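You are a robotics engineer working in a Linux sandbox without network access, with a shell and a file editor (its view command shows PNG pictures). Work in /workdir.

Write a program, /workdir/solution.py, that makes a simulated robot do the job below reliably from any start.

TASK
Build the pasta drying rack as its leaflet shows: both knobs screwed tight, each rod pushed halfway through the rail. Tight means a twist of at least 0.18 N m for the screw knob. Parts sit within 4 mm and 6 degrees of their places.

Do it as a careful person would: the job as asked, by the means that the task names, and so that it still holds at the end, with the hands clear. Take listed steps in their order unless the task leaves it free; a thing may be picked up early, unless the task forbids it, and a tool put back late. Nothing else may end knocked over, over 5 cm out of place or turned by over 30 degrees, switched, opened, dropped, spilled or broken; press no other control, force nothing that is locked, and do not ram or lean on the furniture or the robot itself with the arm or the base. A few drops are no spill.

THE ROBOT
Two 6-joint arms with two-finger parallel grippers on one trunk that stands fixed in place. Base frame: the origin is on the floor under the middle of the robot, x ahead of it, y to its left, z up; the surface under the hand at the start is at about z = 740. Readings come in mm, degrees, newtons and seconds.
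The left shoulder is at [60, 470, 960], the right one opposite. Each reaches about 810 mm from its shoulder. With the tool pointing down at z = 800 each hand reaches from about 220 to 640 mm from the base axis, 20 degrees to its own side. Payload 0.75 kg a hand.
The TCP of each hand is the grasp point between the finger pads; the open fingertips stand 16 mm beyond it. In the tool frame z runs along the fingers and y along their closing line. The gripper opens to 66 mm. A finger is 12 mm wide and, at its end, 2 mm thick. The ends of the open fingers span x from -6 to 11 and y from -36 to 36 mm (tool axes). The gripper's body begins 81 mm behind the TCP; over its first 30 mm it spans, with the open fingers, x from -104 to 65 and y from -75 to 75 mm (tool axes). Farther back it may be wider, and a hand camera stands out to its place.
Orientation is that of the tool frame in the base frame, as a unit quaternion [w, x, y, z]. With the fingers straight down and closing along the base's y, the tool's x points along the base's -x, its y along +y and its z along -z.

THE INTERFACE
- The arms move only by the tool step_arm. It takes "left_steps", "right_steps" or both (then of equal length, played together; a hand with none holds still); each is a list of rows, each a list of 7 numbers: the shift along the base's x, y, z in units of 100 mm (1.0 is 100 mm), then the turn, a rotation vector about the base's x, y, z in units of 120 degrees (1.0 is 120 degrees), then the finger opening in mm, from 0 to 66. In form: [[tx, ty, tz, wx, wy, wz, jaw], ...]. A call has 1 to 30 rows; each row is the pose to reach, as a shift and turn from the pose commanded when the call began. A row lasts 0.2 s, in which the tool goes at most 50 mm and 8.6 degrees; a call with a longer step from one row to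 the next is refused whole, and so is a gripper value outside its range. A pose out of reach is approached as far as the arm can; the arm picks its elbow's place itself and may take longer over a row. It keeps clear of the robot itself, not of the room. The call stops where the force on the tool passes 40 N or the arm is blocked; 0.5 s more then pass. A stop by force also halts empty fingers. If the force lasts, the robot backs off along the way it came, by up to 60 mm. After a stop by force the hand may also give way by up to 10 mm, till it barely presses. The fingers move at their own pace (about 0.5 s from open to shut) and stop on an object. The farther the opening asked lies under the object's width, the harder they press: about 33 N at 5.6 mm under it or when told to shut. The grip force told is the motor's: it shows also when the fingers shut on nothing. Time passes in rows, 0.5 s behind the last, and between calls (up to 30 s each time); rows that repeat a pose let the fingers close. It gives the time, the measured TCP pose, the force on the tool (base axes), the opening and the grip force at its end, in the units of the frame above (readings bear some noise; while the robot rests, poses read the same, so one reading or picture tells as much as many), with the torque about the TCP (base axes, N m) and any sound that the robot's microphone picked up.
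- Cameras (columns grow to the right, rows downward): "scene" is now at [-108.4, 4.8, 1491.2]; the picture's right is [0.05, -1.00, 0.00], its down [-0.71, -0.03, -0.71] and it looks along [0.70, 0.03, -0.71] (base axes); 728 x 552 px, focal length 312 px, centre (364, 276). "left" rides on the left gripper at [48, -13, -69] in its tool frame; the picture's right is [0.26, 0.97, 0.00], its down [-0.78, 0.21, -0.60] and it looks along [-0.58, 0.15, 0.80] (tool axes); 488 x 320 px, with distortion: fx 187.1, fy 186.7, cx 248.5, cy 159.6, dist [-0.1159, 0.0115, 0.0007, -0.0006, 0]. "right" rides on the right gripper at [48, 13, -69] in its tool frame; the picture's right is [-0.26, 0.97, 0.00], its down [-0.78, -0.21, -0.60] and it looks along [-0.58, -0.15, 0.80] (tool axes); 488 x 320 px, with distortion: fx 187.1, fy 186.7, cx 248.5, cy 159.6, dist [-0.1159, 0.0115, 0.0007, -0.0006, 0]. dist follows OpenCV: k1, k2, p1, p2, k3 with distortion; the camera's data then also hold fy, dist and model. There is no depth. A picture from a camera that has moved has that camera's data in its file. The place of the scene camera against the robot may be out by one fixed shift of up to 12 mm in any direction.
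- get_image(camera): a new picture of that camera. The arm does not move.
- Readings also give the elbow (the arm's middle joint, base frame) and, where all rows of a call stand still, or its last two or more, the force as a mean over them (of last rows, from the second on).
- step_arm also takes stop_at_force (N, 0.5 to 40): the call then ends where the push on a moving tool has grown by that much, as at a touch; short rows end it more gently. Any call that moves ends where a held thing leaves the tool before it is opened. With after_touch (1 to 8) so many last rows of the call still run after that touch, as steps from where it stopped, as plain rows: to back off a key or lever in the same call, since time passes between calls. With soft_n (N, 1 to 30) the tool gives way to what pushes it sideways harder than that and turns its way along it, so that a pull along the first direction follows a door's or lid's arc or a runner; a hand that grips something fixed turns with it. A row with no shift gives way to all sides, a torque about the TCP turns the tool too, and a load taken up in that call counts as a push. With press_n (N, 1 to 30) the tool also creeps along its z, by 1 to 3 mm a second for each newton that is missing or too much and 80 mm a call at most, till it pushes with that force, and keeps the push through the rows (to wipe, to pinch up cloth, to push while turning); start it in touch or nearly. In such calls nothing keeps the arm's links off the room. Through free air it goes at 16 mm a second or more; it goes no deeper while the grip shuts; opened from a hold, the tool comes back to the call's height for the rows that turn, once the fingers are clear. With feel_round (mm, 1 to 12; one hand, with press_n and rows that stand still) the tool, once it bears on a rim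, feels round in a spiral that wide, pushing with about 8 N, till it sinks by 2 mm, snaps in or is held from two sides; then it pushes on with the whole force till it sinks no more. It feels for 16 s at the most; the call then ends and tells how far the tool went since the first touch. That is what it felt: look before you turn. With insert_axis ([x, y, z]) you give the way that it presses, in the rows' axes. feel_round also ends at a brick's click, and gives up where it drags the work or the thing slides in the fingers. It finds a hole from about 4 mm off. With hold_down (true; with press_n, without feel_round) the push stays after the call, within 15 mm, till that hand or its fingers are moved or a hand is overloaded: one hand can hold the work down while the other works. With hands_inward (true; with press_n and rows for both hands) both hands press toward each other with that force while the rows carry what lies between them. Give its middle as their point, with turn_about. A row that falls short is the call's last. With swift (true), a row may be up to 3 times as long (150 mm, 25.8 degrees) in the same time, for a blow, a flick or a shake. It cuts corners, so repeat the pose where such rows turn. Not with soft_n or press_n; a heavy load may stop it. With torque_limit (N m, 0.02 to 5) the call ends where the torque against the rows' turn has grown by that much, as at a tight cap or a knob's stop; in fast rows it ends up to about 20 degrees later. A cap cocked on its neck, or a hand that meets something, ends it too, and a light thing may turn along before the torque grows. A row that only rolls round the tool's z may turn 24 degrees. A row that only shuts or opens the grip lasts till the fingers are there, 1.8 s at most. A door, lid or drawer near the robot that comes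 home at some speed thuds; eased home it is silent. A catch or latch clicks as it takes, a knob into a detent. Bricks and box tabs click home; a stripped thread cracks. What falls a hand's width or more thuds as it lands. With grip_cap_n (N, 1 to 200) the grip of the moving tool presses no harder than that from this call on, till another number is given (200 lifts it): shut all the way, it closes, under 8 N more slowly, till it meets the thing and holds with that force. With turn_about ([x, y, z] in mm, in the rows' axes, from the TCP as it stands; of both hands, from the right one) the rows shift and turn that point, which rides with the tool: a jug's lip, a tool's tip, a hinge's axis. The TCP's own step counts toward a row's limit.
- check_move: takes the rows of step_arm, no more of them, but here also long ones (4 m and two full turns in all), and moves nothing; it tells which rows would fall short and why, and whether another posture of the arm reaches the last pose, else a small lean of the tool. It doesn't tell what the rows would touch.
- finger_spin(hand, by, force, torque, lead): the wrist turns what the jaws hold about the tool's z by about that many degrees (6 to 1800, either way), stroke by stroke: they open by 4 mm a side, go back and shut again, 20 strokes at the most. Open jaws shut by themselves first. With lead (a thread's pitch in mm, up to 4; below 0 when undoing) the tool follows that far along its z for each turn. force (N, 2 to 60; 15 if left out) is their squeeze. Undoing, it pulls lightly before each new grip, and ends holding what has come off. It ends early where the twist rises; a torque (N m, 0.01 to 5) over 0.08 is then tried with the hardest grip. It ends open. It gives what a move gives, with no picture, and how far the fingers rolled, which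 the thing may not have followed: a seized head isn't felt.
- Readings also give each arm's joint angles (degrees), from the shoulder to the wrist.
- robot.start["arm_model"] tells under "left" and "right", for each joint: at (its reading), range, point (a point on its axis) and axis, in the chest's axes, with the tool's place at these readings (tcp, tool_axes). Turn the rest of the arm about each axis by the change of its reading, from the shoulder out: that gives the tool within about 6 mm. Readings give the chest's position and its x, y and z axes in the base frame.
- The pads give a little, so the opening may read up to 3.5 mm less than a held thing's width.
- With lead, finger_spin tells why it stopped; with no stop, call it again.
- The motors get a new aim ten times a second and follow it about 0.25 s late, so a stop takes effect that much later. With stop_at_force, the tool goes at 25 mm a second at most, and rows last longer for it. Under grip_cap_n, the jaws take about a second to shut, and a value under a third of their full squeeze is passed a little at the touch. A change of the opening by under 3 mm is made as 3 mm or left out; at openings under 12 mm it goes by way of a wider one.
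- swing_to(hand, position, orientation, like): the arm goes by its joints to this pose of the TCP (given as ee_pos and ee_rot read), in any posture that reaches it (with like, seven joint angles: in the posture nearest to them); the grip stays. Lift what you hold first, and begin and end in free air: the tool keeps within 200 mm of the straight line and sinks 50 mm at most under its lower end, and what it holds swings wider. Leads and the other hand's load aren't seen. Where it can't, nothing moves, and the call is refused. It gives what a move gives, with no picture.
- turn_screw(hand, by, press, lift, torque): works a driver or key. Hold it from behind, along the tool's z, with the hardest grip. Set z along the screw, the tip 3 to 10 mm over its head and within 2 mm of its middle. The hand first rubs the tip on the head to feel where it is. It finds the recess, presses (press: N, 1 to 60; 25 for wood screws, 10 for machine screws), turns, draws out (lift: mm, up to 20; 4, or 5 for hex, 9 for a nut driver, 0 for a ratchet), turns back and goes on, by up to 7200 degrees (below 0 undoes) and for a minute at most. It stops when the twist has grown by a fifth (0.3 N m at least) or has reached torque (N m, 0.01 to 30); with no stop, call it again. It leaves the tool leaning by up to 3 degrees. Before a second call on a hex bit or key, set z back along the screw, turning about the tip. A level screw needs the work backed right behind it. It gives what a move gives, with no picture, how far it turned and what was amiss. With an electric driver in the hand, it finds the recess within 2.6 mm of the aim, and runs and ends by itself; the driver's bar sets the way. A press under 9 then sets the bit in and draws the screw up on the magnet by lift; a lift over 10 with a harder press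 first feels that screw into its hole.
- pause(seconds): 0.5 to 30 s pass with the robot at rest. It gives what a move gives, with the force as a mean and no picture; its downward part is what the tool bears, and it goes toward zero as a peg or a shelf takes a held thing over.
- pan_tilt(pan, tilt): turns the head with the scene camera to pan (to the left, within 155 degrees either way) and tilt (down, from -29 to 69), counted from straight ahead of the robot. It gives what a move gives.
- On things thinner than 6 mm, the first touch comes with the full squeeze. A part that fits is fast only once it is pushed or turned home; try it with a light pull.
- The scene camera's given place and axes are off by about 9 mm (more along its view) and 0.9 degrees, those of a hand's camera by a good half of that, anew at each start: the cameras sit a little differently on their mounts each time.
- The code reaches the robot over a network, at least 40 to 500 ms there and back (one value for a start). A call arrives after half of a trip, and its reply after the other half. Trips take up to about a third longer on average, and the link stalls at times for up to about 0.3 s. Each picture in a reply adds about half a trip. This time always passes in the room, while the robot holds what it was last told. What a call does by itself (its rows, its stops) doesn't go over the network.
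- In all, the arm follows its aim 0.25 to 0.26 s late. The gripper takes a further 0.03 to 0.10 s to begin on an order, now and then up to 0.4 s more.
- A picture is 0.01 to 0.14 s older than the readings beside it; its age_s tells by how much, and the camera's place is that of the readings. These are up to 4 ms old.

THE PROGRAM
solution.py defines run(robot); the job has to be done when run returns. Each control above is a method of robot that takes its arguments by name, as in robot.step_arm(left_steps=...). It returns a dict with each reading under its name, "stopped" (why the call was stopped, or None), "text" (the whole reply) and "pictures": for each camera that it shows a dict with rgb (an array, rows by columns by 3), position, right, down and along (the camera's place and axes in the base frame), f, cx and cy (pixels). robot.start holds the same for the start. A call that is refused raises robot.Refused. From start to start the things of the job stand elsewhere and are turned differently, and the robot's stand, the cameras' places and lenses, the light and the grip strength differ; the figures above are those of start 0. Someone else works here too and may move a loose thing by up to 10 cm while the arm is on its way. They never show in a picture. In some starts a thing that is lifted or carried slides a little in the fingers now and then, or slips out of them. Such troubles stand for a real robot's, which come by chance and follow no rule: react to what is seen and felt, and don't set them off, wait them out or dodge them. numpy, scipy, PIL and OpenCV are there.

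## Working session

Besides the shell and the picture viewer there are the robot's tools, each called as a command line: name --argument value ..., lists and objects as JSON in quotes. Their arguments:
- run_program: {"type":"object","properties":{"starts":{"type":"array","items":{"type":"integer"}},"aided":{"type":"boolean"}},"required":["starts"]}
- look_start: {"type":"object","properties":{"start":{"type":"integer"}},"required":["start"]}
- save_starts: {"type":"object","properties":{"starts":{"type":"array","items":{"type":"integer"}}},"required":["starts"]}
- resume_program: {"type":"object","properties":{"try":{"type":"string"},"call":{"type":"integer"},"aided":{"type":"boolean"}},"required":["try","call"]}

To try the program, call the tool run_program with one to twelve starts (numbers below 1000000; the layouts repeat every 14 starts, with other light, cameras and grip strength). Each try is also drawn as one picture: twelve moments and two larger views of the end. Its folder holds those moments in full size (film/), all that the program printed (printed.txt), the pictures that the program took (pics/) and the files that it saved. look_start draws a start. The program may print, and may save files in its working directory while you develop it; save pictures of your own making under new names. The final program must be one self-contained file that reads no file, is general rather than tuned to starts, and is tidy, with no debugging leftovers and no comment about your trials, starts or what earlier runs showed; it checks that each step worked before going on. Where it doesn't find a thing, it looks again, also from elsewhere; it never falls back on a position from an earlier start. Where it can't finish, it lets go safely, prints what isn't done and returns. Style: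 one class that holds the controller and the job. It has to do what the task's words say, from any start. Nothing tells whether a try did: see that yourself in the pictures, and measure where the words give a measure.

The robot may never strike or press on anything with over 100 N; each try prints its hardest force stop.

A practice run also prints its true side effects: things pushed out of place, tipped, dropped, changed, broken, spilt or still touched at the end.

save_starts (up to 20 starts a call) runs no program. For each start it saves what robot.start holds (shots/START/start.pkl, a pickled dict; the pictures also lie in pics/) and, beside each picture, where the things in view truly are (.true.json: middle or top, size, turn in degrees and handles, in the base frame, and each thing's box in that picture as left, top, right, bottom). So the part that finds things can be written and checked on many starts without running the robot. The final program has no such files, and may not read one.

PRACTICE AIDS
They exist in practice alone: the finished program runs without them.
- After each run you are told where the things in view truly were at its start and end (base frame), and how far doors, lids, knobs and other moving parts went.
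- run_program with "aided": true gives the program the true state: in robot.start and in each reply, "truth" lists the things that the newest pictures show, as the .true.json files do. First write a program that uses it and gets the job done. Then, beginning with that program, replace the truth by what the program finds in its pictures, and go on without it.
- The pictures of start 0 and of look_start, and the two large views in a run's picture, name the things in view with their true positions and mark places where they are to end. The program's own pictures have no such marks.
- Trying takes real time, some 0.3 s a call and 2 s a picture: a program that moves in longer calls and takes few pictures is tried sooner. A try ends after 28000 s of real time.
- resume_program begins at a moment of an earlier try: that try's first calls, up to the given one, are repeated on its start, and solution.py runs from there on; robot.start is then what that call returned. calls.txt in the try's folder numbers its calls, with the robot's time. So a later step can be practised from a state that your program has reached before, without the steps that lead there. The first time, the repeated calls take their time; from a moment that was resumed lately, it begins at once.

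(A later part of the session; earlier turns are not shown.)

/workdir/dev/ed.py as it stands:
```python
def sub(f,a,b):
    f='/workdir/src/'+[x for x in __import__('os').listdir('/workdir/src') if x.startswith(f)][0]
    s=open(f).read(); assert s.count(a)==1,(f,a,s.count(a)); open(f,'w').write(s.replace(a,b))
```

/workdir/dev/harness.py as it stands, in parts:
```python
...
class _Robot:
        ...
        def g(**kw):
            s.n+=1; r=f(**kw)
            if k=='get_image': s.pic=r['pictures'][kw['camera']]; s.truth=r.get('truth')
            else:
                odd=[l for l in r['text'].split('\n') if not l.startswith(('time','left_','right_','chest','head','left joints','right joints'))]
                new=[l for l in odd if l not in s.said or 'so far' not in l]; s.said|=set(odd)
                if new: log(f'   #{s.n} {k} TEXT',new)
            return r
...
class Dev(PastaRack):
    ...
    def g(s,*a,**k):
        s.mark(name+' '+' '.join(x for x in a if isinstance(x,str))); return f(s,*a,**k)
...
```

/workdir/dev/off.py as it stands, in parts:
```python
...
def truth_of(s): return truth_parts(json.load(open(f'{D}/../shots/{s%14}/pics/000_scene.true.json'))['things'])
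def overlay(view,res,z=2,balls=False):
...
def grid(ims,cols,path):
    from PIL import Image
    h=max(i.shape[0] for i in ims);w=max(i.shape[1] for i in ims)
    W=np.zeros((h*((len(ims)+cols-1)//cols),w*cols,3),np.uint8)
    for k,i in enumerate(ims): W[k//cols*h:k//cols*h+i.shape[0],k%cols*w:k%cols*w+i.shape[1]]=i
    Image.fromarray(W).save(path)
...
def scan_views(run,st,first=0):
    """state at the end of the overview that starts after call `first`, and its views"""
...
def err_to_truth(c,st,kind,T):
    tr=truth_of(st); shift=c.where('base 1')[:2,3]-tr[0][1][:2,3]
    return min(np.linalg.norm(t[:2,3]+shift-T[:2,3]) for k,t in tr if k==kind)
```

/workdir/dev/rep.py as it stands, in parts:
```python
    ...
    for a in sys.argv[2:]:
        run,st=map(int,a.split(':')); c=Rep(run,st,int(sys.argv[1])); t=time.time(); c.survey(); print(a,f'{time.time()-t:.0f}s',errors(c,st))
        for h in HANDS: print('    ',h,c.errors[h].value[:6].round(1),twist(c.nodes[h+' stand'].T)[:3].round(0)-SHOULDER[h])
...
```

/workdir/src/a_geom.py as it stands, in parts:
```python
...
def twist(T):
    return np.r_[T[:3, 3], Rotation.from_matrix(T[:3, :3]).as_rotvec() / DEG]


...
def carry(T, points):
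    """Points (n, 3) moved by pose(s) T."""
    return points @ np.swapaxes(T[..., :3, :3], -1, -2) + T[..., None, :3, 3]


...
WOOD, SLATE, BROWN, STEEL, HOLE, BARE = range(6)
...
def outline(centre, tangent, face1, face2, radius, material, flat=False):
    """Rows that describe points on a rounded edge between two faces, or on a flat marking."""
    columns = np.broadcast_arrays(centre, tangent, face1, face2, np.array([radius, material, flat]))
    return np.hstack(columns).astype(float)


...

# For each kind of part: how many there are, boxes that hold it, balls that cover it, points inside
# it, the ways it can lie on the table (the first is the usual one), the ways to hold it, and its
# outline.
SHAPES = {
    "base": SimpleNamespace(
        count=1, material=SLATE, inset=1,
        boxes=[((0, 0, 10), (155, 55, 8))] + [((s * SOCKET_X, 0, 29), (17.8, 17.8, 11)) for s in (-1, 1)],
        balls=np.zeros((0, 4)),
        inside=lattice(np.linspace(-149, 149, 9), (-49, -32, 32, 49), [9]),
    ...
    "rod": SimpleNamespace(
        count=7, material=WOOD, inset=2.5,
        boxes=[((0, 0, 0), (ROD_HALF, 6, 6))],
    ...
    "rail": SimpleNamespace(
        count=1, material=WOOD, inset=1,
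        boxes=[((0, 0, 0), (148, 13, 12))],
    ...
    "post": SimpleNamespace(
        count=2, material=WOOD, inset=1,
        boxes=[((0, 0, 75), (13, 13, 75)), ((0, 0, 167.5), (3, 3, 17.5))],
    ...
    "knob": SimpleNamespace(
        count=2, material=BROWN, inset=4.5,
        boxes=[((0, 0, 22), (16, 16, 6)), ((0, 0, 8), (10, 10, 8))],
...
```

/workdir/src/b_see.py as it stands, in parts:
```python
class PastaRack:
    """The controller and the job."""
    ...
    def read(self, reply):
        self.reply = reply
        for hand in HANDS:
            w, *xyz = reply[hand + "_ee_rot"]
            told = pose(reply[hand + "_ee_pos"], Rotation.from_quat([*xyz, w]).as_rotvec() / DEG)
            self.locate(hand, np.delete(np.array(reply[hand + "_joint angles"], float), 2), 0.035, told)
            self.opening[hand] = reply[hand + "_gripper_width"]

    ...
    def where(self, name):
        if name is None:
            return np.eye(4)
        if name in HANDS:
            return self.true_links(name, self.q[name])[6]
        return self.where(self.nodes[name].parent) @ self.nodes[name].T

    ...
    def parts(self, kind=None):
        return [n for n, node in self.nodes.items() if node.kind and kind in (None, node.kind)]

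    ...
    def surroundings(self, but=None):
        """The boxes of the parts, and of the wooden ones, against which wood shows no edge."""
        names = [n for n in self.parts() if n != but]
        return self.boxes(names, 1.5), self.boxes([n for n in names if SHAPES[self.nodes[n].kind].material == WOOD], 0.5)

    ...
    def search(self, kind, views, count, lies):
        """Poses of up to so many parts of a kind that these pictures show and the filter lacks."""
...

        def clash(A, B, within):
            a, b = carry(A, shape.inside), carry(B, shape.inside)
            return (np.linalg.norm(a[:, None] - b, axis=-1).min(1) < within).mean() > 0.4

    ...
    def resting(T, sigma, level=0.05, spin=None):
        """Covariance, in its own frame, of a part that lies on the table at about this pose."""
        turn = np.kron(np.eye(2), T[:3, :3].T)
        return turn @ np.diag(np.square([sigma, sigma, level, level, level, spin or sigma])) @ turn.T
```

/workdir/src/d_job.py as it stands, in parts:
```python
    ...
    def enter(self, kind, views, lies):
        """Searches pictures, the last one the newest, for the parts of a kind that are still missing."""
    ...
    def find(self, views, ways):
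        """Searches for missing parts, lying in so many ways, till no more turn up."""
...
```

```bash
cd /workdir/dev; cat off.py; echo ------; cat t40.py; echo ------; cat t41.py; echo -----; cat t42.py; echo ----; cat e10.py; cat sm.sh lg.sh; cat ed.py; ls ../runs | tail -30; df -h . | tail -1
```

```text
# offline helpers
import pickle, json, glob, time, os
D=os.path.dirname(os.path.abspath(__file__))
exec(''.join(open(f).read() for f in sorted(glob.glob(D+'/../src/[a-z]_*.py'))))
np.set_printoptions(suppress=True,linewidth=220,precision=2)
class Fake:
    def __init__(s,start): s.start=start
    def get_image(s,camera): return {'pictures':{camera:s.pic}}
def start_of(s): return pickle.load(open(f'{D}/../shots/{s}/start.pkl','rb'))
KIND={'slate base':'base','square post':'post','drilled rail':'rail','screw knob':'knob','drying rod':'rod'}
def truth_parts(things):
    out=[]
    for t in things:
        k=KIND.get(t['name'])
        if not k: continue
        c=t['centre']; z={'rail':752,'rod':758}.get(k,740)
        out.append((k,pose([c[0],c[1],z],[0,0,t['yaw']+(90 if k=='rod' else 0)])))
    return out
def truth_of(s): return truth_parts(json.load(open(f'{D}/../shots/{s%14}/pics/000_scene.true.json'))['things'])
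def overlay(view,res,z=2,balls=False):
    im=np.clip(view.image*200,0,255).astype(np.uint8); im=cv2.resize(im,None,fx=z,fy=z,interpolation=cv2.INTER_CUBIC)
    for f in res.values():
        if not f.shown: continue
        for uv,g,b in zip(f.uv,f.good,getattr(f,'bad',~f.good)): cv2.circle(im,tuple(int(v) for v in (uv+.5)*z),1,((0,255,0) if getattr(f,'seen',1) else (0,200,255)) if g else (255,0,0) if b else (255,255,0),-1)
    if balls:
        P=carry(inv(view.T),view.balls[:,:3])
        for p,r in zip(P,view.balls[:,3]):
            if p[2]<=r*.5: continue
            u=unit(p); a=unit(np.cross(u,[0,1,0.01])); b=np.cross(u,a); d=np.linalg.norm(p)
            if d<=r: continue
            t=np.linspace(0,2*np.pi,40)[:,None]; c=u*np.sqrt(d*d-r*r)+r*(np.cos(t)*a+np.sin(t)*b)
            ok=c[:,2]>.3*np.linalg.norm(c,axis=1)
            if ok.sum()>2: cv2.polylines(im,[((project(view.lens,c[ok])+.5)*z).astype(np.int32)],False,(0,150,255),1)
    return im
def grid(ims,cols,path):
    from PIL import Image
    h=max(i.shape[0] for i in ims);w=max(i.shape[1] for i in ims)
    W=np.zeros((h*((len(ims)+cols-1)//cols),w*cols,3),np.uint8)
    for k,i in enumerate(ims): W[k//cols*h:k//cols*h+i.shape[0],k%cols*w:k%cols*w+i.shape[1]]=i
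    Image.fromarray(W).save(path)
def world(s):
    c=PastaRack(Fake(start_of(s)))
    for h in HANDS: c.mount(h,c.robot.start['pictures'][h]); c.q[h]=HOME.copy()
    cnt={}
    for k,T in truth_of(s):
        cnt[k]=cnt.get(k,0)+1; c.add(f'{k} {cnt[k]}',None,T,[.5]*6,k)
    c.place_rest()
    return c
def load_state(path):
    c=PastaRack.__new__(PastaRack); c.__dict__.update(pickle.load(open(path,'rb'))); return c
def rd(run,s): return f'{D}/../runs/{run:03d}_start{s}'
def load_photo(run,s,n):
    """controller state just before the photo, and the view"""
    p=pickle.load(open(f'{rd(run,s)}/ph_{n:03d}.pkl','rb')); c=PastaRack.__new__(PastaRack); c.__dict__.update(pickle.loads(p['state']))
    c.robot=Fake(None); pic=dict(p['pic']); pic['rgb']=cv2.imdecode(pic['rgb'],1); c.robot.pic=pic
    if p['camera'] in HANDS:
        if p['camera'] not in c.lens: c.mount(p['camera'],pic)
        if not hasattr(c.lens[p['camera']],'mount'): c.lens[p['camera']].mount=inv(tool_pose(p['camera'],c.q[p['camera']]))@camera_pose(pic)
    v=c.photo(p['camera']); v.camera=p['camera']; v.truth=p['truth']; v.rgb=pic['rgb']; return c,v
def photos(run,s): return sorted(int(f[-7:-4]) for f in glob.glob(rd(run,s)+'/ph_*.pkl'))
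def scatter(series,title,w=320,h=300):
    im=np.full((h,w,3),255,np.uint8); xs=np.concatenate([s[0] for s in series]); ys=np.concatenate([s[1] for s in series])
    (x0,x1),(y0,y1)=np.percentile(xs,[0,100])+[-1e-6,1e-6],np.percentile(ys,[0.5,99.5])+[-1e-6,1e-6]
    fx=lambda x:int(35+(x-x0)/(x1-x0)*(w-45)); fy=lambda y:int(h-20-(y-y0)/(y1-y0)*(h-45))
    for lo,hi,ax in ((x0,x1,0),(y0,y1,1)):
        st=min(s for s in (.01,.02,.05,.1,.2,.5,1,2,5,10,20,50,100,200,1e9) if (hi-lo)/s<7)
        for t in np.arange(np.ceil(lo/st)*st,hi,st):
            if ax: cv2.line(im,(35,fy(t)),(w,fy(t)),(210,)*3); cv2.putText(im,f'{t:.3g}' if abs(t)>1e-9 else '0',(0,fy(t)+4),0,.38,(0,0,0))
            else: cv2.line(im,(fx(t),20),(fx(t),h-20),(210,)*3); cv2.putText(im,f'{t:.3g}' if abs(t)>1e-9 else '0',(fx(t)-10,h-5),0,.38,(0,0,0))
    for x,y,c in series:
        for a,b in zip(x,y): cv2.circle(im,(fx(a),fy(b)),2,c,-1)
    cv2.putText(im,title,(60,14),0,.45,(0,0,0)); return im
def scan_views(run,st,first=0):
    """state at the end of the overview that starts after call `first`, and its views"""
    V=[]; started=False
    for n in photos(run,st):
        if n<=first: continue
        c,v=load_photo(run,st,n); f=f'{rd(run,st)}/fit_{n:03d}.pkl'
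        if v.camera=='scene' and not started: started=True; continue
        if not started: continue
        v.T,v.balls,v.fits=pickle.load(open(f,'rb')); v.n=n
        if v.fits: V.append(v)
        if v.camera=='scene':
            v.T=c.where('shot'); v.fits=c.track(v,c.parts(),{}); return c,V
def err_to_truth(c,st,kind,T):
    tr=truth_of(st); shift=c.where('base 1')[:2,3]-tr[0][1][:2,3]
    return min(np.linalg.norm(t[:2,3]+shift-T[:2,3]) for k,t in tr if k==kind)
------
from off import *
import sys
for st in range(30,42):
    c=load_state(sorted(glob.glob(rd(21,st)+'/ck_*.pkl'),key=lambda f:int(f.split('_')[-1][:-4]))[-1])
    F=[pickle.load(open(f,'rb'))[2] for f in sorted(glob.glob(rd(21,st)+'/fit_*.pkl'))]
    print(st,' '.join(f"{n[:2]}{err_to_truth(c,st,c.nodes[n].kind,c.where(n)):.0f}({sum(f[n].seen for f in F if n in f)}/{sum(f[n].shown>15 for f in F if n in f)})" for n in c.parts()))
------
import sys
from off import *
import off, inspect, textwrap
src=open('../src/b_see.py').read(); i=src.index('    def search('); j=src.index('    @staticmethod\n    def resting')
code=textwrap.dedent(src[i:j]).replace("            if max(f.share","            LOG.append((kind,T,_,fits))\n            if max(f.share")
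LOG=[]; off.LOG=LOG; exec(code,off.__dict__); PastaRack.search=off.search
out=[]
for run,st in [(21,s) for s in range(30,42)][int(sys.argv[1])::2]:
    c,V=scan_views(run,st)
    for kind in ('rod','rail','post','knob'):
        LOG.clear(); c.search(kind,V,SHAPES[kind].count,SHAPES[kind].lies[:1])
        for k,T,sup,fits in LOG: out.append((st,k,err_to_truth(c,st,k,T),twist(T)[[0,1,5]],sup,[(f.matched,f.shown,f.wrong,f.shift) for f in fits]))
        # enter the true ones
        got=[]
        for k,T,sup,fits in sorted(LOG,key=lambda l:-sum(f.matched for f in l[3])):
            if err_to_truth(c,st,k,T)<12 and all(gap(T,G)[0]>18 for G in got): got.append(T); c.add(f'{k} {len(got)}',None,T,[1]*6,k)
        if kind=='rod': c.place_rest()
        if len(got)<SHAPES[kind].count: print(st,kind,len(got))
pickle.dump(out,open(f'cand{sys.argv[1]}.pkl','wb'))
-----
from off import *
C=pickle.load(open('cand0.pkl','rb'))+pickle.load(open('cand1.pkl','rb'))
P=[]
for kind in ('rod','rail','post','knob'):
    def F(c):
        m,s,w,sh=np.array(c[5],float).T; return m.sum()/max(s.sum(),1),(w*s).sum()/max(s.sum(),1),m.sum(),c[4]/max((s>0).sum(),1)
    A=np.array([F(c) for c in C if c[1]==kind and c[2]<10]); B=np.array([F(c) for c in C if c[1]==kind and c[2]>=10]).reshape(-1,4)
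    P+=[scatter([(B[:,0],B[:,j],(255,0,0)),(A[:,0],A[:,j],(0,0,255))],f'{kind} share-{t}',400,260) for j,t in ((1,'wrong'),(2,'matched'),(3,'support'))]
grid(P,3,'m.png')
----
def _main(d):
    d.wake_up(); d.scan()
#!/bin/bash
# sm.sh run : one line per start
for d in /workdir/runs/$(printf %03d $1)_start*; do
echo "## ${d##*start}: $(grep -a 'CHECKPOINT\|SETBACK\|Error' $d/log.txt | sed 's/== CHECKPOINT //; s/ call /#/; s/ t=.*//; s/set_//; s/SETBACK/!!/; s/  */ /g; s/ #/#/; s/move_base/mb/; s/tighten knob ./ti/; s/relocate/reloc/' | tr '\n' ' ') t=$(grep -a 'CHECKPOINT end' $d/log.txt | sed 's/.*t=//')"
done
#!/bin/bash
# lg.sh run start from_call [to_call]
f=/workdir/runs/$(printf %03d $1)_start$2/log.txt
awk -v a=${3:-0} -v b=${4:-99999} '{ if (match($0,/#[0-9]+/)) n=substr($0,RSTART+1,RLENGTH-1)+0; if (n>=a && n<=b) print }' $f | grep -v '^\(rod\|post\|rail\|knob\|base\) [0-9] \[' | grep -v '^    \|^  File' | sed 's/  */ /g; s/\[ /[/g; s/ \]/]/g; s/-0\. /0 /g; s/\. / /g; s/\.\]/]/g'
def sub(f,a,b):
    f='/workdir/src/'+[x for x in __import__('os').listdir('/workdir/src') if x.startswith(f)][0]
    s=open(f).read(); assert s.count(a)==1,(f,a,s.count(a)); open(f,'w').write(s.replace(a,b))
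012_start2
012_start5
012_start8
013_start0
014_start0
015_start0
016_start0
017_start0
018_start0
019_start0
020_start15
020_start16
020_start17
020_start19
020_start22
020_start23
020_start26
020_start27
021_start30
021_start31
021_start32
021_start33
021_start34
021_start35
021_start36
021_start37
021_start38
021_start39
021_start40
021_start41
/dev/vda        252G  4.5G   77G   6% /
```

```bash
cd /workdir/dev; diff src_020/c_move.py ../src/c_move.py | head -150; cat tab.py; python3 tab.py | head -150
```

```text
60c60
<     def route(self, hand, goal, ignore=()):
---
>     def route(self, hand, goal, margin=21):
62,80c62,92
<         start = self.q[hand]
<         scene = (self.obstacles(hand, ignore), self.arm(OTHER[hand]), self.jaw[hand] or None, self.load(hand))
<         ends = self.clearance(hand, np.array([start, goal]), *scene)
<         options = [np.array([start, goal])]
<         for size in self.rng.uniform(0.1, 1, 400)**1.5:
<             at = [[0.5], [0, 1], [0.2, 0.8], [0], [1]][self.rng.integers(5)]
<             lift = np.array([0, -35, -12, 0, 0, 0]) * self.rng.uniform(0.3, 1.3, 6)
<             via = start + np.outer(at, goal - start)
<             via += size * (lift + self.rng.normal(size=via.shape) * [14, 8, 14, 12, 15, 15])
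<             options.append(np.vstack([start, np.clip(via, *JOINT_RANGE.T), goal]))
<         for corners in sorted(options, key=lambda c: self.effort(np.diff(c, axis=0)).sum()):
<             path = np.vstack([np.linspace(a, b, int(self.effort(b - a) / 0.07) + 2)[1:]
<                               for a, b in zip(corners, corners[1:])])
<             gone = np.cumsum(self.effort(np.diff(path, axis=0, prepend=start[None])))
<             need = np.minimum(25, np.minimum(ends[0] + 25 * gone, ends[1] + 25 * (gone[-1] - gone))) - 4
<             if all((self.clearance(hand, path[k], *scene) >= need[k]).all()
<                    for k in (np.s_[::4], np.s_[:])):
<                 return path
<         return None
---
>         ends = np.array([self.q[hand], goal])
>         scene = (self.obstacles(hand), self.arm(OTHER[hand]), self.jaw[hand] or None, self.load(hand))
>         at_ends = self.clearance(hand, ends, *scene) - 4
> 
>         def free(q):
>             need = (at_ends + 25 * self.effort(q[:, None] - ends)).min(1)
>             return self.clearance(hand, q, *scene) >= np.minimum(need, margin)
> 
>         def leg(a, b):
>             return np.linspace(stops[a], stops[b], int(self.effort(stops[b] - stops[a]) / 0.07) + 2)[1:]
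> 
>         size, lift = self.rng.uniform(0.25, 1.3, (250, 1))**2, self.rng.uniform(0, 1.3, (250, 6)) * [0, -35, -12, 0, 0, 0]
>         stops = ends[0] + self.rng.uniform(-0.3, 1.3, (250, 1)).clip(0, 1) * (goal - ends[0])
>         stops = np.clip(stops + size * (lift + self.rng.normal(size=(250, 6)) * [16, 10, 16, 14, 18, 25]), *JOINT_RANGE.T)
>         stops = np.vstack([ends, stops[free(stops)]])
>         effort = self.effort(stops[:, None] - stops)
>         cost, cleared = effort + 0.1, set()
>         for _ in range(400):
>             before, legs, b = dijkstra(cost, indices=0, return_predecessors=True)[1], [], 1
>             while before[b] >= 0:
>                 legs, b = [(before[b], b)] + legs, before[b]
>             for a, b in set(legs) - cleared:
>                 if free(leg(a, b)[::4]).all() and free(leg(a, b)).all():
>                     cleared.add((a, b))
>                 else:
>                     # Legs that are much like a blocked one are tried later.
>                     cost += 0.4 * np.exp(-np.add.outer(effort[a], effort[b]))
>                     cost[a, b] = np.inf
>             if legs and cleared.issuperset(legs):
>                 return np.vstack([leg(a, b) for a, b in legs])
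>         return self.route(hand, goal, 8) if margin > 8 else None
138c150
<     def travel(self, hand, goal, ignore=()):
---
>     def travel(self, hand, goal):
143c155
<         path = None if crowded else self.route(hand, goal, ignore)
---
>         path = None if crowded else self.route(hand, goal)
146c158
<             path = self.route(hand, goal, ignore)
---
>             path = self.route(hand, goal)
187,189c199,202
<     def viewpoints(self, hand, points, distance, elevation, margin, weights=1.0, ignore=(), claimed=None):
<         """Random free postures for looking at points, and the share of them that each one shows."""
<         n, centre = 1500, points.mean(0)
---
>     def viewpoints(self, hand, points, distance, elevation, margin, claimed=None):
>         """Views of points from random free postures; each one tells which of the points it shows."""
>         n, mount = 1500, self.nodes[hand + " camera"].T
>         centres = (self.rng.choice(points, n) + points.mean(0)) / 2
193,212c206,224
<         mount = self.nodes[hand + " camera"].T
<         q = self.reach(hand, pose(centre) @ R @ pose(-sight - mount[:3, 3]))
<         q = q[~np.isnan(q[:, 0])]
<         q = q[np.argsort(self.effort(q - self.q[hand]))][:250]
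<         q = q[self.clearance(hand, q, self.obstacles(hand), self.arm(OTHER[hand], claimed), OPEN) > margin][:120]
<         boxes = self.boxes([n for n in self.parts() if n not in ignore])
<         other, shares = self.balls(OTHER[hand]), []
<         for T, balls in zip(self.true_links(hand, q)[:, 6] @ mount, self.balls(hand, q, OPEN)):
<             shown = in_picture(self.lens[hand], carry(inv(T), points), 20)
<             shown &= ~hidden(points, T[:3, 3], boxes, np.vstack([balls, other]))
<             shares.append(np.average(shown, weights=weights * np.ones(len(points))))
<         return q, np.array(shares)
< 
<     def visit(self, hand, q, scores):
<         """Goes to the best of these postures that there is a way to."""
<         for k in np.argsort(-scores)[:4]:
<             path = self.route(hand, q[k])
<             if path is not None:
<                 return self.drive(hand, path)
<         return False
---
>         q = self.reach(hand, pose(centres) @ R @ pose(-sight - mount[:3, 3]))
>         q = q[~np.isnan(q[:, 0])][:400]
>         q = q[self.clearance(hand, q, self.obstacles(hand), self.arm(OTHER[hand], claimed), OPEN) > margin][:150]
>         boxes, other = self.boxes(self.parts()), self.balls(OTHER[hand])
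>         views = [SimpleNamespace(q=angles, effort=self.effort(angles - self.q[hand]), lens=self.lens[hand], T=T,
>                                  balls=np.vstack([balls, other]))
>                  for angles, T, balls in zip(q, self.true_links(hand, q)[:, 6] @ mount, self.balls(hand, q, OPEN))]
>         for view in views:
>             view.shows = in_picture(view.lens, carry(inv(view.T), points), 20) & ~hidden(points, view.T[:3, 3], boxes, view.balls)
>         return views
> 
>     def visit(self, hand, views, worth):
>         """Goes to the best of these views that there is a way to, and returns it."""
>         self.jaw[hand] = OPEN
>         for view in sorted(views, key=worth, reverse=True)[:3]:
>             path = self.route(hand, view.q)
>             if path is not None and self.drive(hand, path):
>                 return view
>         return None
import json,pickle,glob
for s in range(14):
    d=pickle.load(open(f'shots/{s}/start.pkl','rb'))
    print('==',s,'L',d['left_ee_pos'],'R',d['right_ee_pos'],'head',d['head pan, tilt'], 'cam',d['scene']['position'] if 'scene' in d else d['pictures']['scene']['position'])
    seen=set()
    for c in ['scene','left','right']:
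        for t in json.load(open(f'shots/{s}/pics/000_{c}.true.json'))['things']:
            k=(t['name'],tuple(t['centre']))
            if k in seen: continue
            seen.add(k)
            print('  ',t['name'],t['centre'],t['size'],t['yaw'],t['tilt'],{a:b for a,b in t.items() if a not in('name','centre','size','yaw','tilt','box','foot_top_z')} or '')Traceback (most recent call last):
  File "/workdir/dev/tab.py", line 3, in <module>
    d=pickle.load(open(f'shots/{s}/start.pkl','rb'))
                  ~~~~^^^^^^^^^^^^^^^^^^^^^^^^^^^^^
FileNotFoundError: [Errno 2] No such file or directory: 'shots/0/start.pkl'
```

```bash
cd /workdir; python3 dev/tab.py | grep -v 'drying rod' | cut -c1-110 | awk '/^==/{print; next}{printf "%s |", $0}' | sed 's/  */ /g; s/slate base/BASE/g; s/square post/P/g; s/drilled rail/R/g; s/screw knob/K/g' | sed -E 's/\[[0-9.]+, [0-9.]+, [0-9.]+\] (-?[0-9.]+) 0\.?0?/\1/g' | cut -c1-700; sed -n '/def survey/,$p' dev/src_020/c_move.py
```

```text
== 0 L [424.0, 422.4, 1045.1] R [384.9, -626.6, 942.0] head [2.8, 45.1] cam [-108.4 4.8 1491.2]
 BASE [381.0, 98.0, 760.0] 124.0 | P [473.0, -149.0, 832.0] -120.0 | P [626.0, -43.0, 832.0] -69.0 | R [549.0, -213.0, 752.0] -179.0 | K [580.0, -296.0, 754.0] -12.0 | K [588.0, 80.0, 754.0] 60.0 | icing nozzle [457.0, -525.0, 760.0] -90.0 | cookie press caddy [500.0, -720.0, 754.0] -90.0 | icing nozzle [445.0, -470.0, 760.0] -90.0 |== 1 L [346.1, 234.5, 1049.8] R [349.3, -58.6, 1023.1] head [5.8, 50.2] cam [-114.8 9.2 1482.8]
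 BASE [463.0, 88.0, 760.0] 156.0 | P [703.0, -42.0, 832.0] -110.0 | P [541.0, -119.0, 832.0] -89.0 | R [637.0, -245.0, 752.0] 178.0 | K [365.0, -157.0, 754.0] 149.0 | K [483.0, -140.0, 754.0] 166.0 | rod rest [409.0, 380.0, 749.0] -126.0 | icing nozzle [445.0, -360.0, 760.0] -90.0 |== 2 L [328.0, 134.4, 999.3] R [328.6, -132.2, 1030.0] head [11.1, 50.5] cam [-116.4 17.8 1482.4]
 BASE [473.0, -69.0, 760.0] 176.0 | P [579.0, -178.0, 832.0] -87.0 | P [698.0, -142.0, 832.0] -91.0 | R [671.0, -256.0, 752.0] -4.0 | K [424.0, 46.0, 754.0] 103.0 | K [324.0, -195.0, 754.0] -35.0 | rod rest [411.0, 370.0, 749.0] -71.0 | icing nozzle [445.0, -410.0, 760.0] -90.0 | icing nozzle [457.0, -465.0, 760.0] -90.0 |== 3 L [345.3, 236.7, 1077.9] R [350.3, -55.0, 983.8] head [4.9, 42.9] cam [-106.3 8.5 1495.2]
 BASE [562.0, 112.0, 760.0] -3.0 | P [575.0, -182.0, 832.0] -95.0 | P [673.0, -115.0, 832.0] -114.0 | R [666.0, -366.0, 752.0] -29.0 | K [440.0, -116.0, 754.0] -142.0 | K [386.0, -11.0, 754.0] 37.0 | rod rest [573.0, 347.0, 749.0] -54.0 |== 4 L [376.2, 324.7, 982.9] R [375.8, -650.4, 1034.8] head [9.5, 52.5] cam [-118.5 14.8 1479.2]
 BASE [429.0, 209.0, 760.0] 179.0 | P [554.0, -115.0, 832.0] -128.0 | P [723.0, -77.0, 832.0] -102.0 | R [644.0, -297.0, 752.0] -164.0 | K [333.0, -202.0, 754.0] -53.0 | K [616.0, -168.0, 754.0] -70.0 | rod rest [485.0, 402.0, 749.0] -87.0 | icing nozzle [457.0, -525.0, 760.0] -90.0 | cookie press caddy [500.0, -720.0, 754.0] -90.0 |== 5 L [330.2, 129.4, 985.7] R [381.1, -171.6, 999.5] head [-9.9, 56.7] cam [-124.3 -14.3 1472.8]
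 BASE [554.0, -66.0, 760.0] -16.0 | P [641.0, -197.0, 832.0] -88.0 | P [711.0, -238.0, 832.0] -82.0 | R [585.0, -329.0, 752.0] -174.0 | K [484.0, -210.0, 754.0] -160.0 | K [588.0, -233.0, 754.0] -52.0 | rod rest [497.0, 206.0, 749.0] -72.0 | icing nozzle [495.0, -460.0, 760.0] -90.0 | icing nozzle [507.0, -515.0, 760.0] -90.0 |== 6 L [406.9, 388.4, 988.8] R [346.3, -73.8, 1005.7] head [7.3, 39.1] cam [-103. 13.4 1501.9]
 BASE [455.0, 109.0, 760.0] -87.0 | P [559.0, -82.0, 832.0] -119.0 | P [729.0, -121.0, 832.0] -108.0 | R [626.0, -276.0, 752.0] 27.0 | K [561.0, 189.0, 754.0] 20.0 | K [616.0, 121.0, 754.0] 145.0 | rod rest [524.0, 447.0, 749.0] -105.0 | icing nozzle [445.0, -360.0, 760.0] -90.0 | pasta rack leaflet [812.0, 326.0, 873.0] -92.0 |== 7 L [295.9, 414.7, 1047.3] R [353.3, 18.2, 953.6] head [13.9, 50.1] cam [-116.9 22.3 1483. ]
 BASE [374.0, 171.0, 760.0] -93.0 | P [483.0, -61.0, 832.0] -120.0 | P [713.0, 98.0, 832.0] -83.0 | R [447.0, -162.0, 752.0] -11.0 | K [500.0, 34.0, 754.0] -113.0 | K [507.0, 263.0, 754.0] 32.0 | icing nozzle [445.0, -260.0, 760.0] -90.0 | rod rest [480.0, 467.0, 749.0] -87.0 | icing nozzle [457.0, -315.0, 760.0] -90.0 |== 8 L [347.7, 233.1, 1058.2] R [342.4, -90.0, 1020.3] head [-1.4, 46.0] cam [-109.4 -2.4 1489.8]
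 BASE [608.0, 33.0, 760.0] -60.0 | P [527.0, -194.0, 832.0] -123.0 | P [662.0, -240.0, 832.0] -123.0 | R [553.0, -326.0, 752.0] 6.0 | K [404.0, -95.0, 754.0] -109.0 | K [392.0, -1.0, 754.0] 119.0 | rod rest [473.0, 358.0, 749.0] -126.0 | icing nozzle [495.0, -410.0, 760.0] -90.0 |== 9 L [415.9, 328.5, 1032.0] R [282.4, -64.8, 1063.9] head [8.7, 46.9] cam [-111.5 14.6 1488.2]
 BASE [449.0, 97.0, 760.0] 97.0 | P [642.0, -37.0, 832.0] -100.0 | P [701.0, -69.0, 832.0] -90.0 | R [521.0, -214.0, 752.0] -1.0 | K [518.0, -335.0, 754.0] 143.0 | K [617.0, -114.0, 754.0] 43.0 | rod rest [505.0, 399.0, 749.0] -92.0 | pasta rack leaflet [795.0, 325.0, 873.0] -88.0 |== 10 L [357.0, 218.4, 1024.2] R [342.6, -89.8, 1024.2] head [10.6, 55.0] cam [-122.1 15.9 1475.4]
 BASE [553.0, 3.0, 760.0] 180.0 | P [449.0, -108.0, 832.0] -113.0 | P [710.0, -131.0, 832.0] -124.0 | R [587.0, -253.0, 752.0] 176.0 | K [298.0, -79.0, 754.0] -176.0 | K [569.0, 145.0, 754.0] -148.0 | rod rest [434.0, 428.0, 749.0] -78.0 | icing nozzle [445.0, -360.0, 760.0] -90.0 | icing nozzle [457.0, -415.0, 760.0] -90.0 |== 11 L [455.2, 296.9, 1000.6] R [284.3, -58.0, 1079.8] head [11.8, 47.6] cam [-113.1 19.5 1487.1]
 BASE [474.0, 68.0, 760.0] 121.0 | P [547.0, -131.0, 832.0] -87.0 | P [653.0, -128.0, 832.0] -62.0 | R [493.0, -279.0, 752.0] -5.0 | K [431.0, -163.0, 754.0] 126.0 | K [626.0, -186.0, 754.0] 5.0 | rod rest [510.0, 392.0, 749.0] -65.0 | pasta rack leaflet [804.0, 262.0, 873.0] -84.0 |== 12 L [334.7, 116.7, 1047.6] R [362.9, -208.5, 1018.9] head [-2.8, 53.1] cam [-118.2 -4.4 1478.1]
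 BASE [486.0, -13.0, 760.0] 30.0 | P [489.0, -200.0, 832.0] -82.0 | P [655.0, -230.0, 832.0] -125.0 | R [590.0, -289.0, 752.0] 4.0 | K [590.0, -424.0, 754.0] 156.0 | K [455.0, -355.0, 754.0] 161.0 | rod rest [426.0, 322.0, 749.0] -81.0 | icing nozzle [445.0, -460.0, 760.0] -90.0 | icing nozzle [457.0, -515.0, 760.0] -90.0 |== 13 L [321.4, 149.1, 1055.4] R [395.0, -137.1, 975.5] head [-0.4, 48.9] cam [-1.1270e+02 -6.0000e-01 1.4849
 BASE [598.0, 16.0, 760.0] -90.0 | P [511.0, -246.0, 832.0] -53.0 | P [744.0, -167.0, 832.0] -119.0 | R [718.0, -315.0, 752.0] -2.0 | K [426.0, 47.0, 754.0] 58.0 | K [313.0, -178.0, 754.0] -102.0 | icing nozzle [495.0, -460.0, 760.0] -90.0 | rod rest [522.0, 341.0, 749.0] -92.0 |
```

View /workdir/start0/pics/000_scene.png

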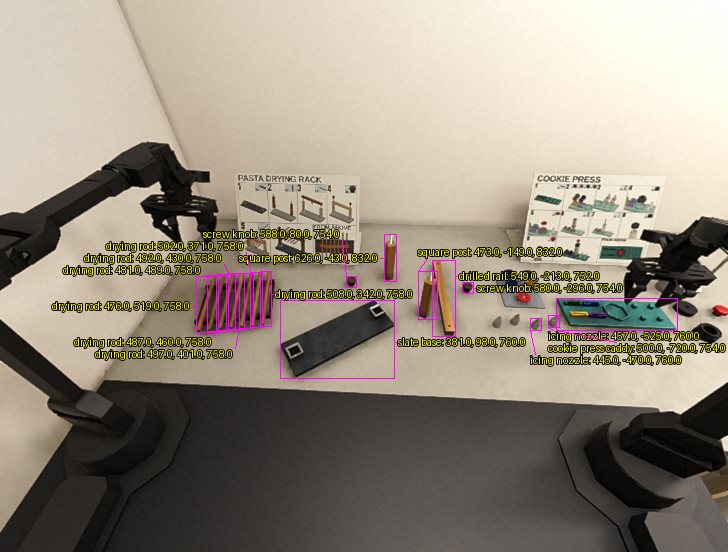

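```bash
cd /workdir/dev; cat > /tmp/p.py <<'EOF'
from ed import sub
s=open('/workdir/src/b_see.py').read()
i=s.index('        def clash(A, B, within):'); j=s.index('    @staticmethod\n    def resting')
new='''        def overlap(A, B, within):
            a, b = carry(A, shape.inside), carry(B, shape.inside)
            return (np.linalg.norm(a[:, None] - b, axis=-1).min(1) < within).mean()

        tried, fitted, sure, around = [], [], [], self.surroundings()
        for _, T in sorted(guesses, key=lambda g: -g[0]):
            if any(overlap(T, other, 8) > 0.4 for other in tried) or any(overlap(T, other, 12) for other in sure):
                continue
            if len(tried) == 6 + 3 * count or len(sure) == count:
                break
            tried.append(T)
            for view in views + views:
                fit = self.fit(view, kind, T, self.resting(T, 2.5), around)
                T = fit.T if fit.share > 0.45 else T
            fits = [self.fit(view, kind, T, self.resting(T, 2.5), around) for view in views]
            share, wrong = self.tally(fits)
            if share > shape.share and wrong < 0.06 and sum(f.matched >= 12 for f in fits) >= min(len(views), 2):
                fitted.append((sum(1.5 * f.matched - 0.5 * f.shown for f in fits), T))
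                sure += [T] * int(share > shape.share + 0.15)
        found = []
        for _, T in sorted(fitted, key=lambda g: -g[0]):
            if len(found) < count and not any(overlap(T, other, 12) for other in found):
                found.append(T)
        return found

    @staticmethod
    def tally(fits):
        """The shares of an outline that several pictures bear out and gainsay."""
        return np.sum([(f.matched, f.wrong * f.shown) for f in fits], 0) / max(sum(f.shown for f in fits), 1)

'''
open('/workdir/src/b_see.py','w').write(s[:i]+new+s[j:])
sub('a','count=1, material=SLATE, inset=1,','count=1, material=SLATE, inset=1, share=0.6,')
sub('a','count=7, material=WOOD, inset=2.5,','count=7, material=WOOD, inset=2.5, share=0.52,')
sub('a','count=1, material=WOOD, inset=1,','count=1, material=WOOD, inset=1, share=0.7,')
sub('a','count=2, material=WOOD, inset=1,','count=2, material=WOOD, inset=1, share=0.7,')
sub('a','count=2, material=BROWN, inset=4.5,','count=2, material=BROWN, inset=4.5, share=0.68,')
sub('a','''# For each kind of part: how many there are, boxes that hold it, balls that cover it, points inside
# it, the ways it can lie on the table (the first is the usual one), the ways to hold it, and its
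# outline.''','''# For each kind of part: how many there are, the share of its outline by which it is known, boxes
# that hold it, balls that cover it, points inside it, the ways it can lie on the table (the first
# is the usual one), the ways it is put down, the ways to hold it, and its outline.''')
EOF
python3 /tmp/p.py 2>&1 || PYTHONPATH=. python3 /tmp/p.py
cat > t43.py <<'EOF'
import sys
from off import *
for st in list(range(30,42))[int(sys.argv[1])::2]:
    c,V=scan_views(21,st); t=time.time()
    c.find(V,1)
    out=[]
    for n in c.parts():
        k=c.nodes[n].kind; T=c.where(n)
        sh,w=c.tally([c.fit(v,k,T,c.resting(T,2.5),c.surroundings(n)) for v in V])
        out.append(f"{n[:2]}{err_to_truth(c,st,k,T):.0f}({sh*100:.0f})")
    print(st,len(out),f'{time.time()-t:.0f}s',*out,flush=True)
EOF
export OMP_NUM_THREADS=1 OPENBLAS_NUM_THREADS=1; python3 t43.py 0 > o1.txt 2>&1 & python3 t43.py 1 > o2.txt 2>&1; wait; cat o1.txt o2.txt
```

```text
Traceback (most recent call last):
  File "/tmp/p.py", line 1, in <module>
    from ed import sub
ModuleNotFoundError: No module named 'ed'
30 13 16s ba0(98) ro6(90) ro5(91) ro8(84) ro7(80) ro8(79) ro10(76) ro9(73) ra4(97) po5(97) po4(98) kn2(88) kn2(86)
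32 13 16s ba0(93) ro1(88) ro1(72) ro1(70) ro1(76) ro2(73) ro2(72) ro2(67) ra5(95) po3(98) po4(98) kn4(81) kn3(85)
34 6 28s ba0(95) ro3(63) po4(98) po6(98) kn1(81) kn1(83)
36 13 24s ba0(96) ro8(86) ro6(68) ro7(69) ro7(65) ro7(61) ra4(97) po3(89) po2(96) kn2(87) kn3(88) ro6(54) ro6(56)
38 13 13s ba0(97) ro4(91) ro3(93) ro4(93) ro7(77) ro4(89) ro4(83) ro6(79) ra2(99) po1(98) po2(92) kn2(88) kn2(86)
40 13 15s ba0(97) ro5(90) ro5(90) ro3(91) ro3(90) ro5(86) ro2(90) ro6(58) ra1(96) po1(90) po2(88) kn2(89) kn2(86)
31 13 15s ba0(92) ro3(75) ro2(76) ro2(74) ro3(75) ro3(73) ro2(76) ro0(79) ra4(97) po2(94) po3(99) kn2(85) kn2(85)
33 10 37s ba0(89) ro4(79) ro5(83) ro6(80) ro6(78) ro7(72) ra8(95) kn5(83) ro5(83) ro3(77)
35 11 71s ba0(86) ro2(75) ro1(76) ra2(91) po5(91) kn1(87) ro2(63) ro2(66) ro2(68) ro2(78) ro3(63)
37 13 24s ba0(95) ro2(87) ro3(72) ro2(75) ra3(98) po4(89) po5(92) kn4(84) kn2(84) ro3(75) ro2(70) ro2(72) ro2(70)
39 13 13s ba0(95) ro3(86) ro2(86) ro3(84) ro4(81) ro5(79) ro6(80) ro6(75) ra4(98) po2(94) po3(98) kn3(88) kn3(87)
41 13 15s ba0(93) ro5(87) ro9(93) ro8(72) ro5(83) ro6(80) ro6(75) ro8(73) ra8(97) po8(98) po8(95) kn4(86) kn9(89)
```

```bash
cd /workdir/dev; cat > t44.py <<'EOF'
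import sys
from off import *
import off, textwrap
src=open('../src/b_see.py').read(); i=src.index('    def search('); j=src.index('    @staticmethod\n    def tally')
code=textwrap.dedent(src[i:j]).replace("        if share > shape.share and","        LOG.append((kind,T,_,fits))\n        if share > shape.share and")
LOG=[]; off.LOG=LOG; exec(code,off.__dict__); PastaRack.search=off.search
st=int(sys.argv[1]); c,V=scan_views(21,st)
for kind in ('rod','rail','post','knob'):
    LOG.clear(); c.enter(kind,V,SHAPES[kind].lies[:1])
    if kind in sys.argv[2:]:
        for k,T,sup,fits in LOG: print(k,round(err_to_truth(c,st,k,T)),twist(T)[[0,1,5]].round(),round(sup,2),c.tally(fits),*[f'{f.matched}/{f.shown}' for f in fits])
ims=[]
for v in V: ims.append(overlay(v,{n:c.fit(v,c.nodes[n].kind,c.where(n),c.resting(c.where(n),2.5),c.surroundings(n)) for n in c.parts()},1)[:400,:])
grid(ims,3,f'm{sys.argv[1]}.png')
print([(k,twist(T)[[0,1,5]]) for k,T in truth_of(st) if k in sys.argv[2:]])
EOF
export OMP_NUM_THREADS=1 OPENBLAS_NUM_THREADS=1; python3 t44.py 34 rod rail > o1.txt 2>&1 & python3 t44.py 33 post knob > o2.txt 2>&1; wait; cat o1.txt o2.txt
```

```text
rod 3 [507. 360. -16.] 6.24 [0.63 0.01] 55/95 43/96 89/96 38/85 51/96 32/70 93/96
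rod 3 [515. 388. 164.] 6.23 [0.41 0.01] 24/95 15/96 90/96 12/83 16/96 5/64 94/96
rod 13 [537. 433. -72.] 6.13 [0.11 0.  ] 5/96 9/96 10/96 20/96 10/96 4/65 15/95
rod 17 [520. 458. 119.] 6.11 [0.12 0.01] 6/96 8/95 11/96 16/96 7/96 9/70 18/95
rod 6 [526. 438. 109.] 6.08 [0.09 0.01] 2/96 9/96 8/96 11/96 9/96 4/86 15/96
rod 12 [518. 440. 123.] 6.08 [0.1  0.01] 1/96 6/95 17/96 14/96 3/96 3/75 24/95
rod 24 [505. 442. -66.] 6.06 [0.13 0.01] 12/96 7/96 10/96 11/96 13/96 12/96 21/95
rod 5 [517. 417. 127.] 6.05 [0.11 0.01] 2/96 10/96 18/96 10/96 3/96 4/77 27/95
rod 4 [523. 418. 164.] 6.04 [0.39 0.01] 15/95 18/96 90/96 9/82 16/96 4/57 91/96
rod 20 [547. 435. -72.] 6.04 [0.12 0.  ] 0/96 6/96 17/96 20/96 8/96 0/30 19/95
rod 4 [531. 447. -16.] 6.0 [0.39 0.01] 19/95 11/96 90/96 10/81 12/96 6/50 91/96
rod 15 [506. 414. -56.] 5.89 [0.14 0.01] 8/96 12/96 20/96 13/96 6/96 10/88 27/95
rod 37 [ 494.  456. -135.] 5.87 [0.13 0.  ] 9/96 12/96 11/96 11/96 9/96 13/66 17/96
rod 46 [484. 452. 103.] 5.87 [0.18 0.01] 15/96 19/96 16/96 13/96 23/96 16/96 18/96
rod 14 [521. 400. -41.] 5.82 [0.13 0.  ] 6/95 14/96 17/96 8/96 4/95 6/67 30/94
rod 26 [ 503.  446. -140.] 5.8 [0.1  0.01] 7/96 10/96 11/96 13/96 11/96 1/62 10/96
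rod 5 [539. 477. 164.] 5.78 [0.4  0.02] 15/96 13/96 86/94 11/77 16/95 4/44 92/96
rod 5 [517. 389. -35.] 5.78 [0.2  0.01] 14/96 19/96 23/96 15/93 18/96 11/71 32/96
rod 68 [462. 455.  75.] 5.73 [0.18 0.01] 18/96 19/96 15/96 15/96 12/96 14/96 26/96
rod 20 [511. 435.  34.] 5.71 [0.06 0.01] 3/96 5/96 9/96 5/96 4/96 0/59 15/96
rod 49 [ 483.  458. -131.] 5.7 [0.15 0.01] 13/96 11/96 17/96 15/96 9/96 14/70 15/96
rod 5 [547. 506. -16.] 5.7 [0.51 0.01] 24/96 10/96 87/96 26/75 50/96 14/37 90/96
rod 13 [511. 423.  22.] 5.69 [0.15 0.01] 13/96 7/96 17/96 11/96 9/96 14/61 26/96
rod 11 [523. 452. -50.] 5.69 [0.11 0.  ] 6/95 5/96 17/95 12/96 2/96 7/59 20/95
rod 13 [518. 449.  24.] 5.67 [0.11 0.01] 9/96 3/96 15/96 8/92 4/96 6/55 22/96
rod 14 [531. 429. 137.] 5.64 [0.13 0.  ] 11/95 7/95 23/96 1/86 3/95 3/56 30/95
rod 15 [ 534.  457. -168.] 5.61 [0.14 0.  ] 6/96 13/96 19/95 5/80 2/96 7/48 32/96
rail 734 [542. 450. -56.] 3.74 [0.28 0.18] 28/118 30/113 22/115 21/91 31/116 23/65 49/121
rail 737 [536. 452.  26.] 3.65 [0.2  0.15] 23/113 11/104 16/102 18/78 23/106 19/49 19/103
rail 754 [ 552.  471. -158.] 3.54 [0.21 0.19] 22/113 11/105 15/111 22/73 29/113 18/46 20/104
rail 743 [ 546.  460. -158.] 3.5 [0.2  0.18] 28/125 11/98 20/105 20/70 21/107 14/40 17/99
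rail 718 [548. 435. 127.] 3.45 [0.26 0.16] 27/116 27/114 19/113 24/79 30/110 15/54 43/120
rail 722 [536. 437. -59.] 3.4 [0.26 0.16] 24/114 32/116 26/114 22/94 31/114 16/61 37/120
rail 709 [548. 425. 124.] 3.37 [0.28 0.17] 25/114 32/114 18/110 30/83 33/115 21/57 41/126
rail 733 [559. 451. -52.] 3.12 [0.28 0.18] 32/127 31/116 33/128 22/85 30/114 14/49 50/129
rail 728 [ 548.  445. -149.] 3.1 [0.14 0.17] 14/103 5/95 12/102 11/71 19/102 12/41 14/98
[('rail', array([ 626., -276.,   27.])), ('rod', array([547., 533., -15.])), ('rod', array([540., 504., -15.])), ('rod', array([532., 475., -15.])), ('rod', array([524., 446., -15.])), ('rod', array([516., 417., -15.])), ('rod', array([508., 388., -15.])), ('rod', array([501., 359., -15.]))]
post 17 [ 637. -179. -116.] 4.59 [0.3  0.24] 27/36 63/95 0/0 19/107 46/106 10/106 4/107
post 6 [ 709. -237. -173.] 4.34 [0.68 0.  ] 10/19 2/18 0/0 51/106 105/106 70/107 75/106
post 6 [ 638. -197.  176.] 3.75 [0.64 0.04] 12/29 7/73 0/0 64/106 105/106 73/107 77/107
post 5 [ 708. -237. -168.] 3.74 [0.66 0.  ] 0/14 0/17 0/0 53/106 106/107 70/106 74/106
post 6 [ 709. -237. -178.] 3.16 [0.67 0.01] 10/20 2/17 0/0 50/107 104/106 70/107 75/106
post 17 [ 686. -231.  176.] 3.04 [0.36 0.19] 0/13 0/23 0/0 55/107 5/106 52/107 53/107
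post 30 [ 662. -201. -112.] 2.23 [0.34 0.18] 7/24 9/66 0/0 50/106 10/107 51/107 50/106
post 1 [ 634. -196.  110.] 1.96 [0.61 0.04] 5/24 5/69 0/0 59/106 98/106 73/106 73/106
knob 4 [ 583. -235.  114.] 3.45 [0.81 0.01] 0/0 2/15 0/0 54/65 50/53 53/64 51/61
knob 5 [ 478. -213.   97.] 3.28 [0.64 0.05] 0/0 5/48 7/63 54/64 52/52 55/64 52/62
knob 373 [814.  59.  43.] 3.01 [0.37 0.09] 10/64 0/0 14/65 27/68 34/58 24/30 19/63
knob 319 [794.   5.  -9.] 2.54 [0.46 0.1 ] 27/63 0/0 36/63 22/68 17/64 0/0 46/64
knob 354 [ 795.   49. -178.] 2.29 [0.39 0.1 ] 21/63 0/0 36/64 24/67 8/63 7/28 39/62
knob 357 [817.  36.  52.] 2.27 [0.32 0.14] 8/64 0/0 12/65 23/68 26/62 0/0 33/63
knob 344 [ 795.   37. -116.] 2.15 [0.48 0.11] 25/64 0/0 42/66 21/67 15/62 0/0 52/63
[('post', array([ 641., -197.,  -88.])), ('post', array([ 711., -238.,  -82.])), ('knob', array([ 484., -210., -160.])), ('knob', array([ 588., -233.,  -52.]))]
```

```bash
cd /workdir/dev; bash lg.sh 21 34 0 40 | grep look | cut -c1-200; python3 - <<'EOF'
from PIL import Image
im=Image.open('m34.png'); print(im.size)
EOF
```

```text
 #6 look scene dcam [0 0 0 0 0 -0] 
 #7 look left dcam [0 0 0 0 0 0] 
 #9 look left dcam [1.9 -2.5 -5.7 1.5 -2.8 1.2] base1:132/147w7(2.0mm,0.3d)
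 #11 look left dcam [-0.1 1.4 0.3 -0.1 0 -0] base1:159/170(1.2mm,0.1d)
 #13 look left dcam [-0.9 0.6 -0.8 0.2 0.2 -0.3] base1:155/159(1.2mm,0.1d)
 #15 look right dcam [0 0 0 0 0 -0] 
 #17 look right dcam [-2.2 2.3 -2.9 -0.6 2.3 -3.2] base1:147/147
 #19 look right dcam [-2.7 1.7 4.3 0.9 0 0.1] base1:116/119(2.6mm,0.1d)
 #22 look right dcam [3.5 3.8 -0.4 0.2 0.3 -0.1] base1:148/148(2.9mm,0.2d)
 #24 look scene dcam [-2.1 1 18.8 0 -0.1 -0] base1:195/217(1.2mm,0.0d)
 #26 look left dcam [0.8 1.2 0.6 -0.2 0 -0.1] base1:140/148 rod1:77/96(2.3mm,0.4d) rod2:15/77!(1.9mm,0.1d) rod3:78/96(1.7mm,0.3d) rod4:27/96!(1.7mm,0.1d) rod5:71/96(2.0mm,0.1d) rod6:44/96(1.6mm,0.3d) 
 #29 look left dcam [0.4 1.3 -1.5 -0.1 -0.1 -0.2] base1:119/123(1.7mm,0.1d) rod1:79/96(2.8mm,0.1d) rod2:40/64(2.6mm,0.5d) rod3:69/96(2.7mm,0.1d) rod4:58/91(2.7mm,0.5d) rod5:70/96(3.0mm,0.3d) rod6:57/9
 #32 look left dcam [1.8 -0.9 0.2 0 -0.5 -0.3] base1:142/145 rod1:61/73(1.3mm,0.1d) rod2:60/96 rod3:64/76 rod4:58/96 rod5:73/96 rod6:54/96 rail1:43/74(1.2mm,0.1d) post1:82/93(0.9mm,0.1d) post2:42/43 k
 #35 look right dcam [2.1 -1.1 -0.7 -0.2 -0.1 0.2] base1:181/181 rod1:51/54 rail1:96/96(3.7mm,0.1d) post1:104/106(1.2mm,0.7d) post2:105/106(1.9mm,3.7d) knob1:59/68 knob2:12/12 rod7:50/50
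 #37 look right dcam [-1.6 1.9 -0.3 0.3 0 -0] base1:172/172 rod1:32/37 rail1:91/95(1.4mm,0.2d) post1:40/41(1.1mm,0.6d) post2:105/105(1.2mm,0.3d) knob1:34/42 rod7:13/13
 #40 look right dcam [1.2 0.2 -1 0.1 -0.4 -0.3] base1:154/155 rod1:45/96 rod3:13/93! rod4:5/42! rod5:6/85! rod6:9/64! rail1:52/53 post1:103/108 knob1:49/61 knob2:31/40 rod7:27/39
(2184, 1200)
```

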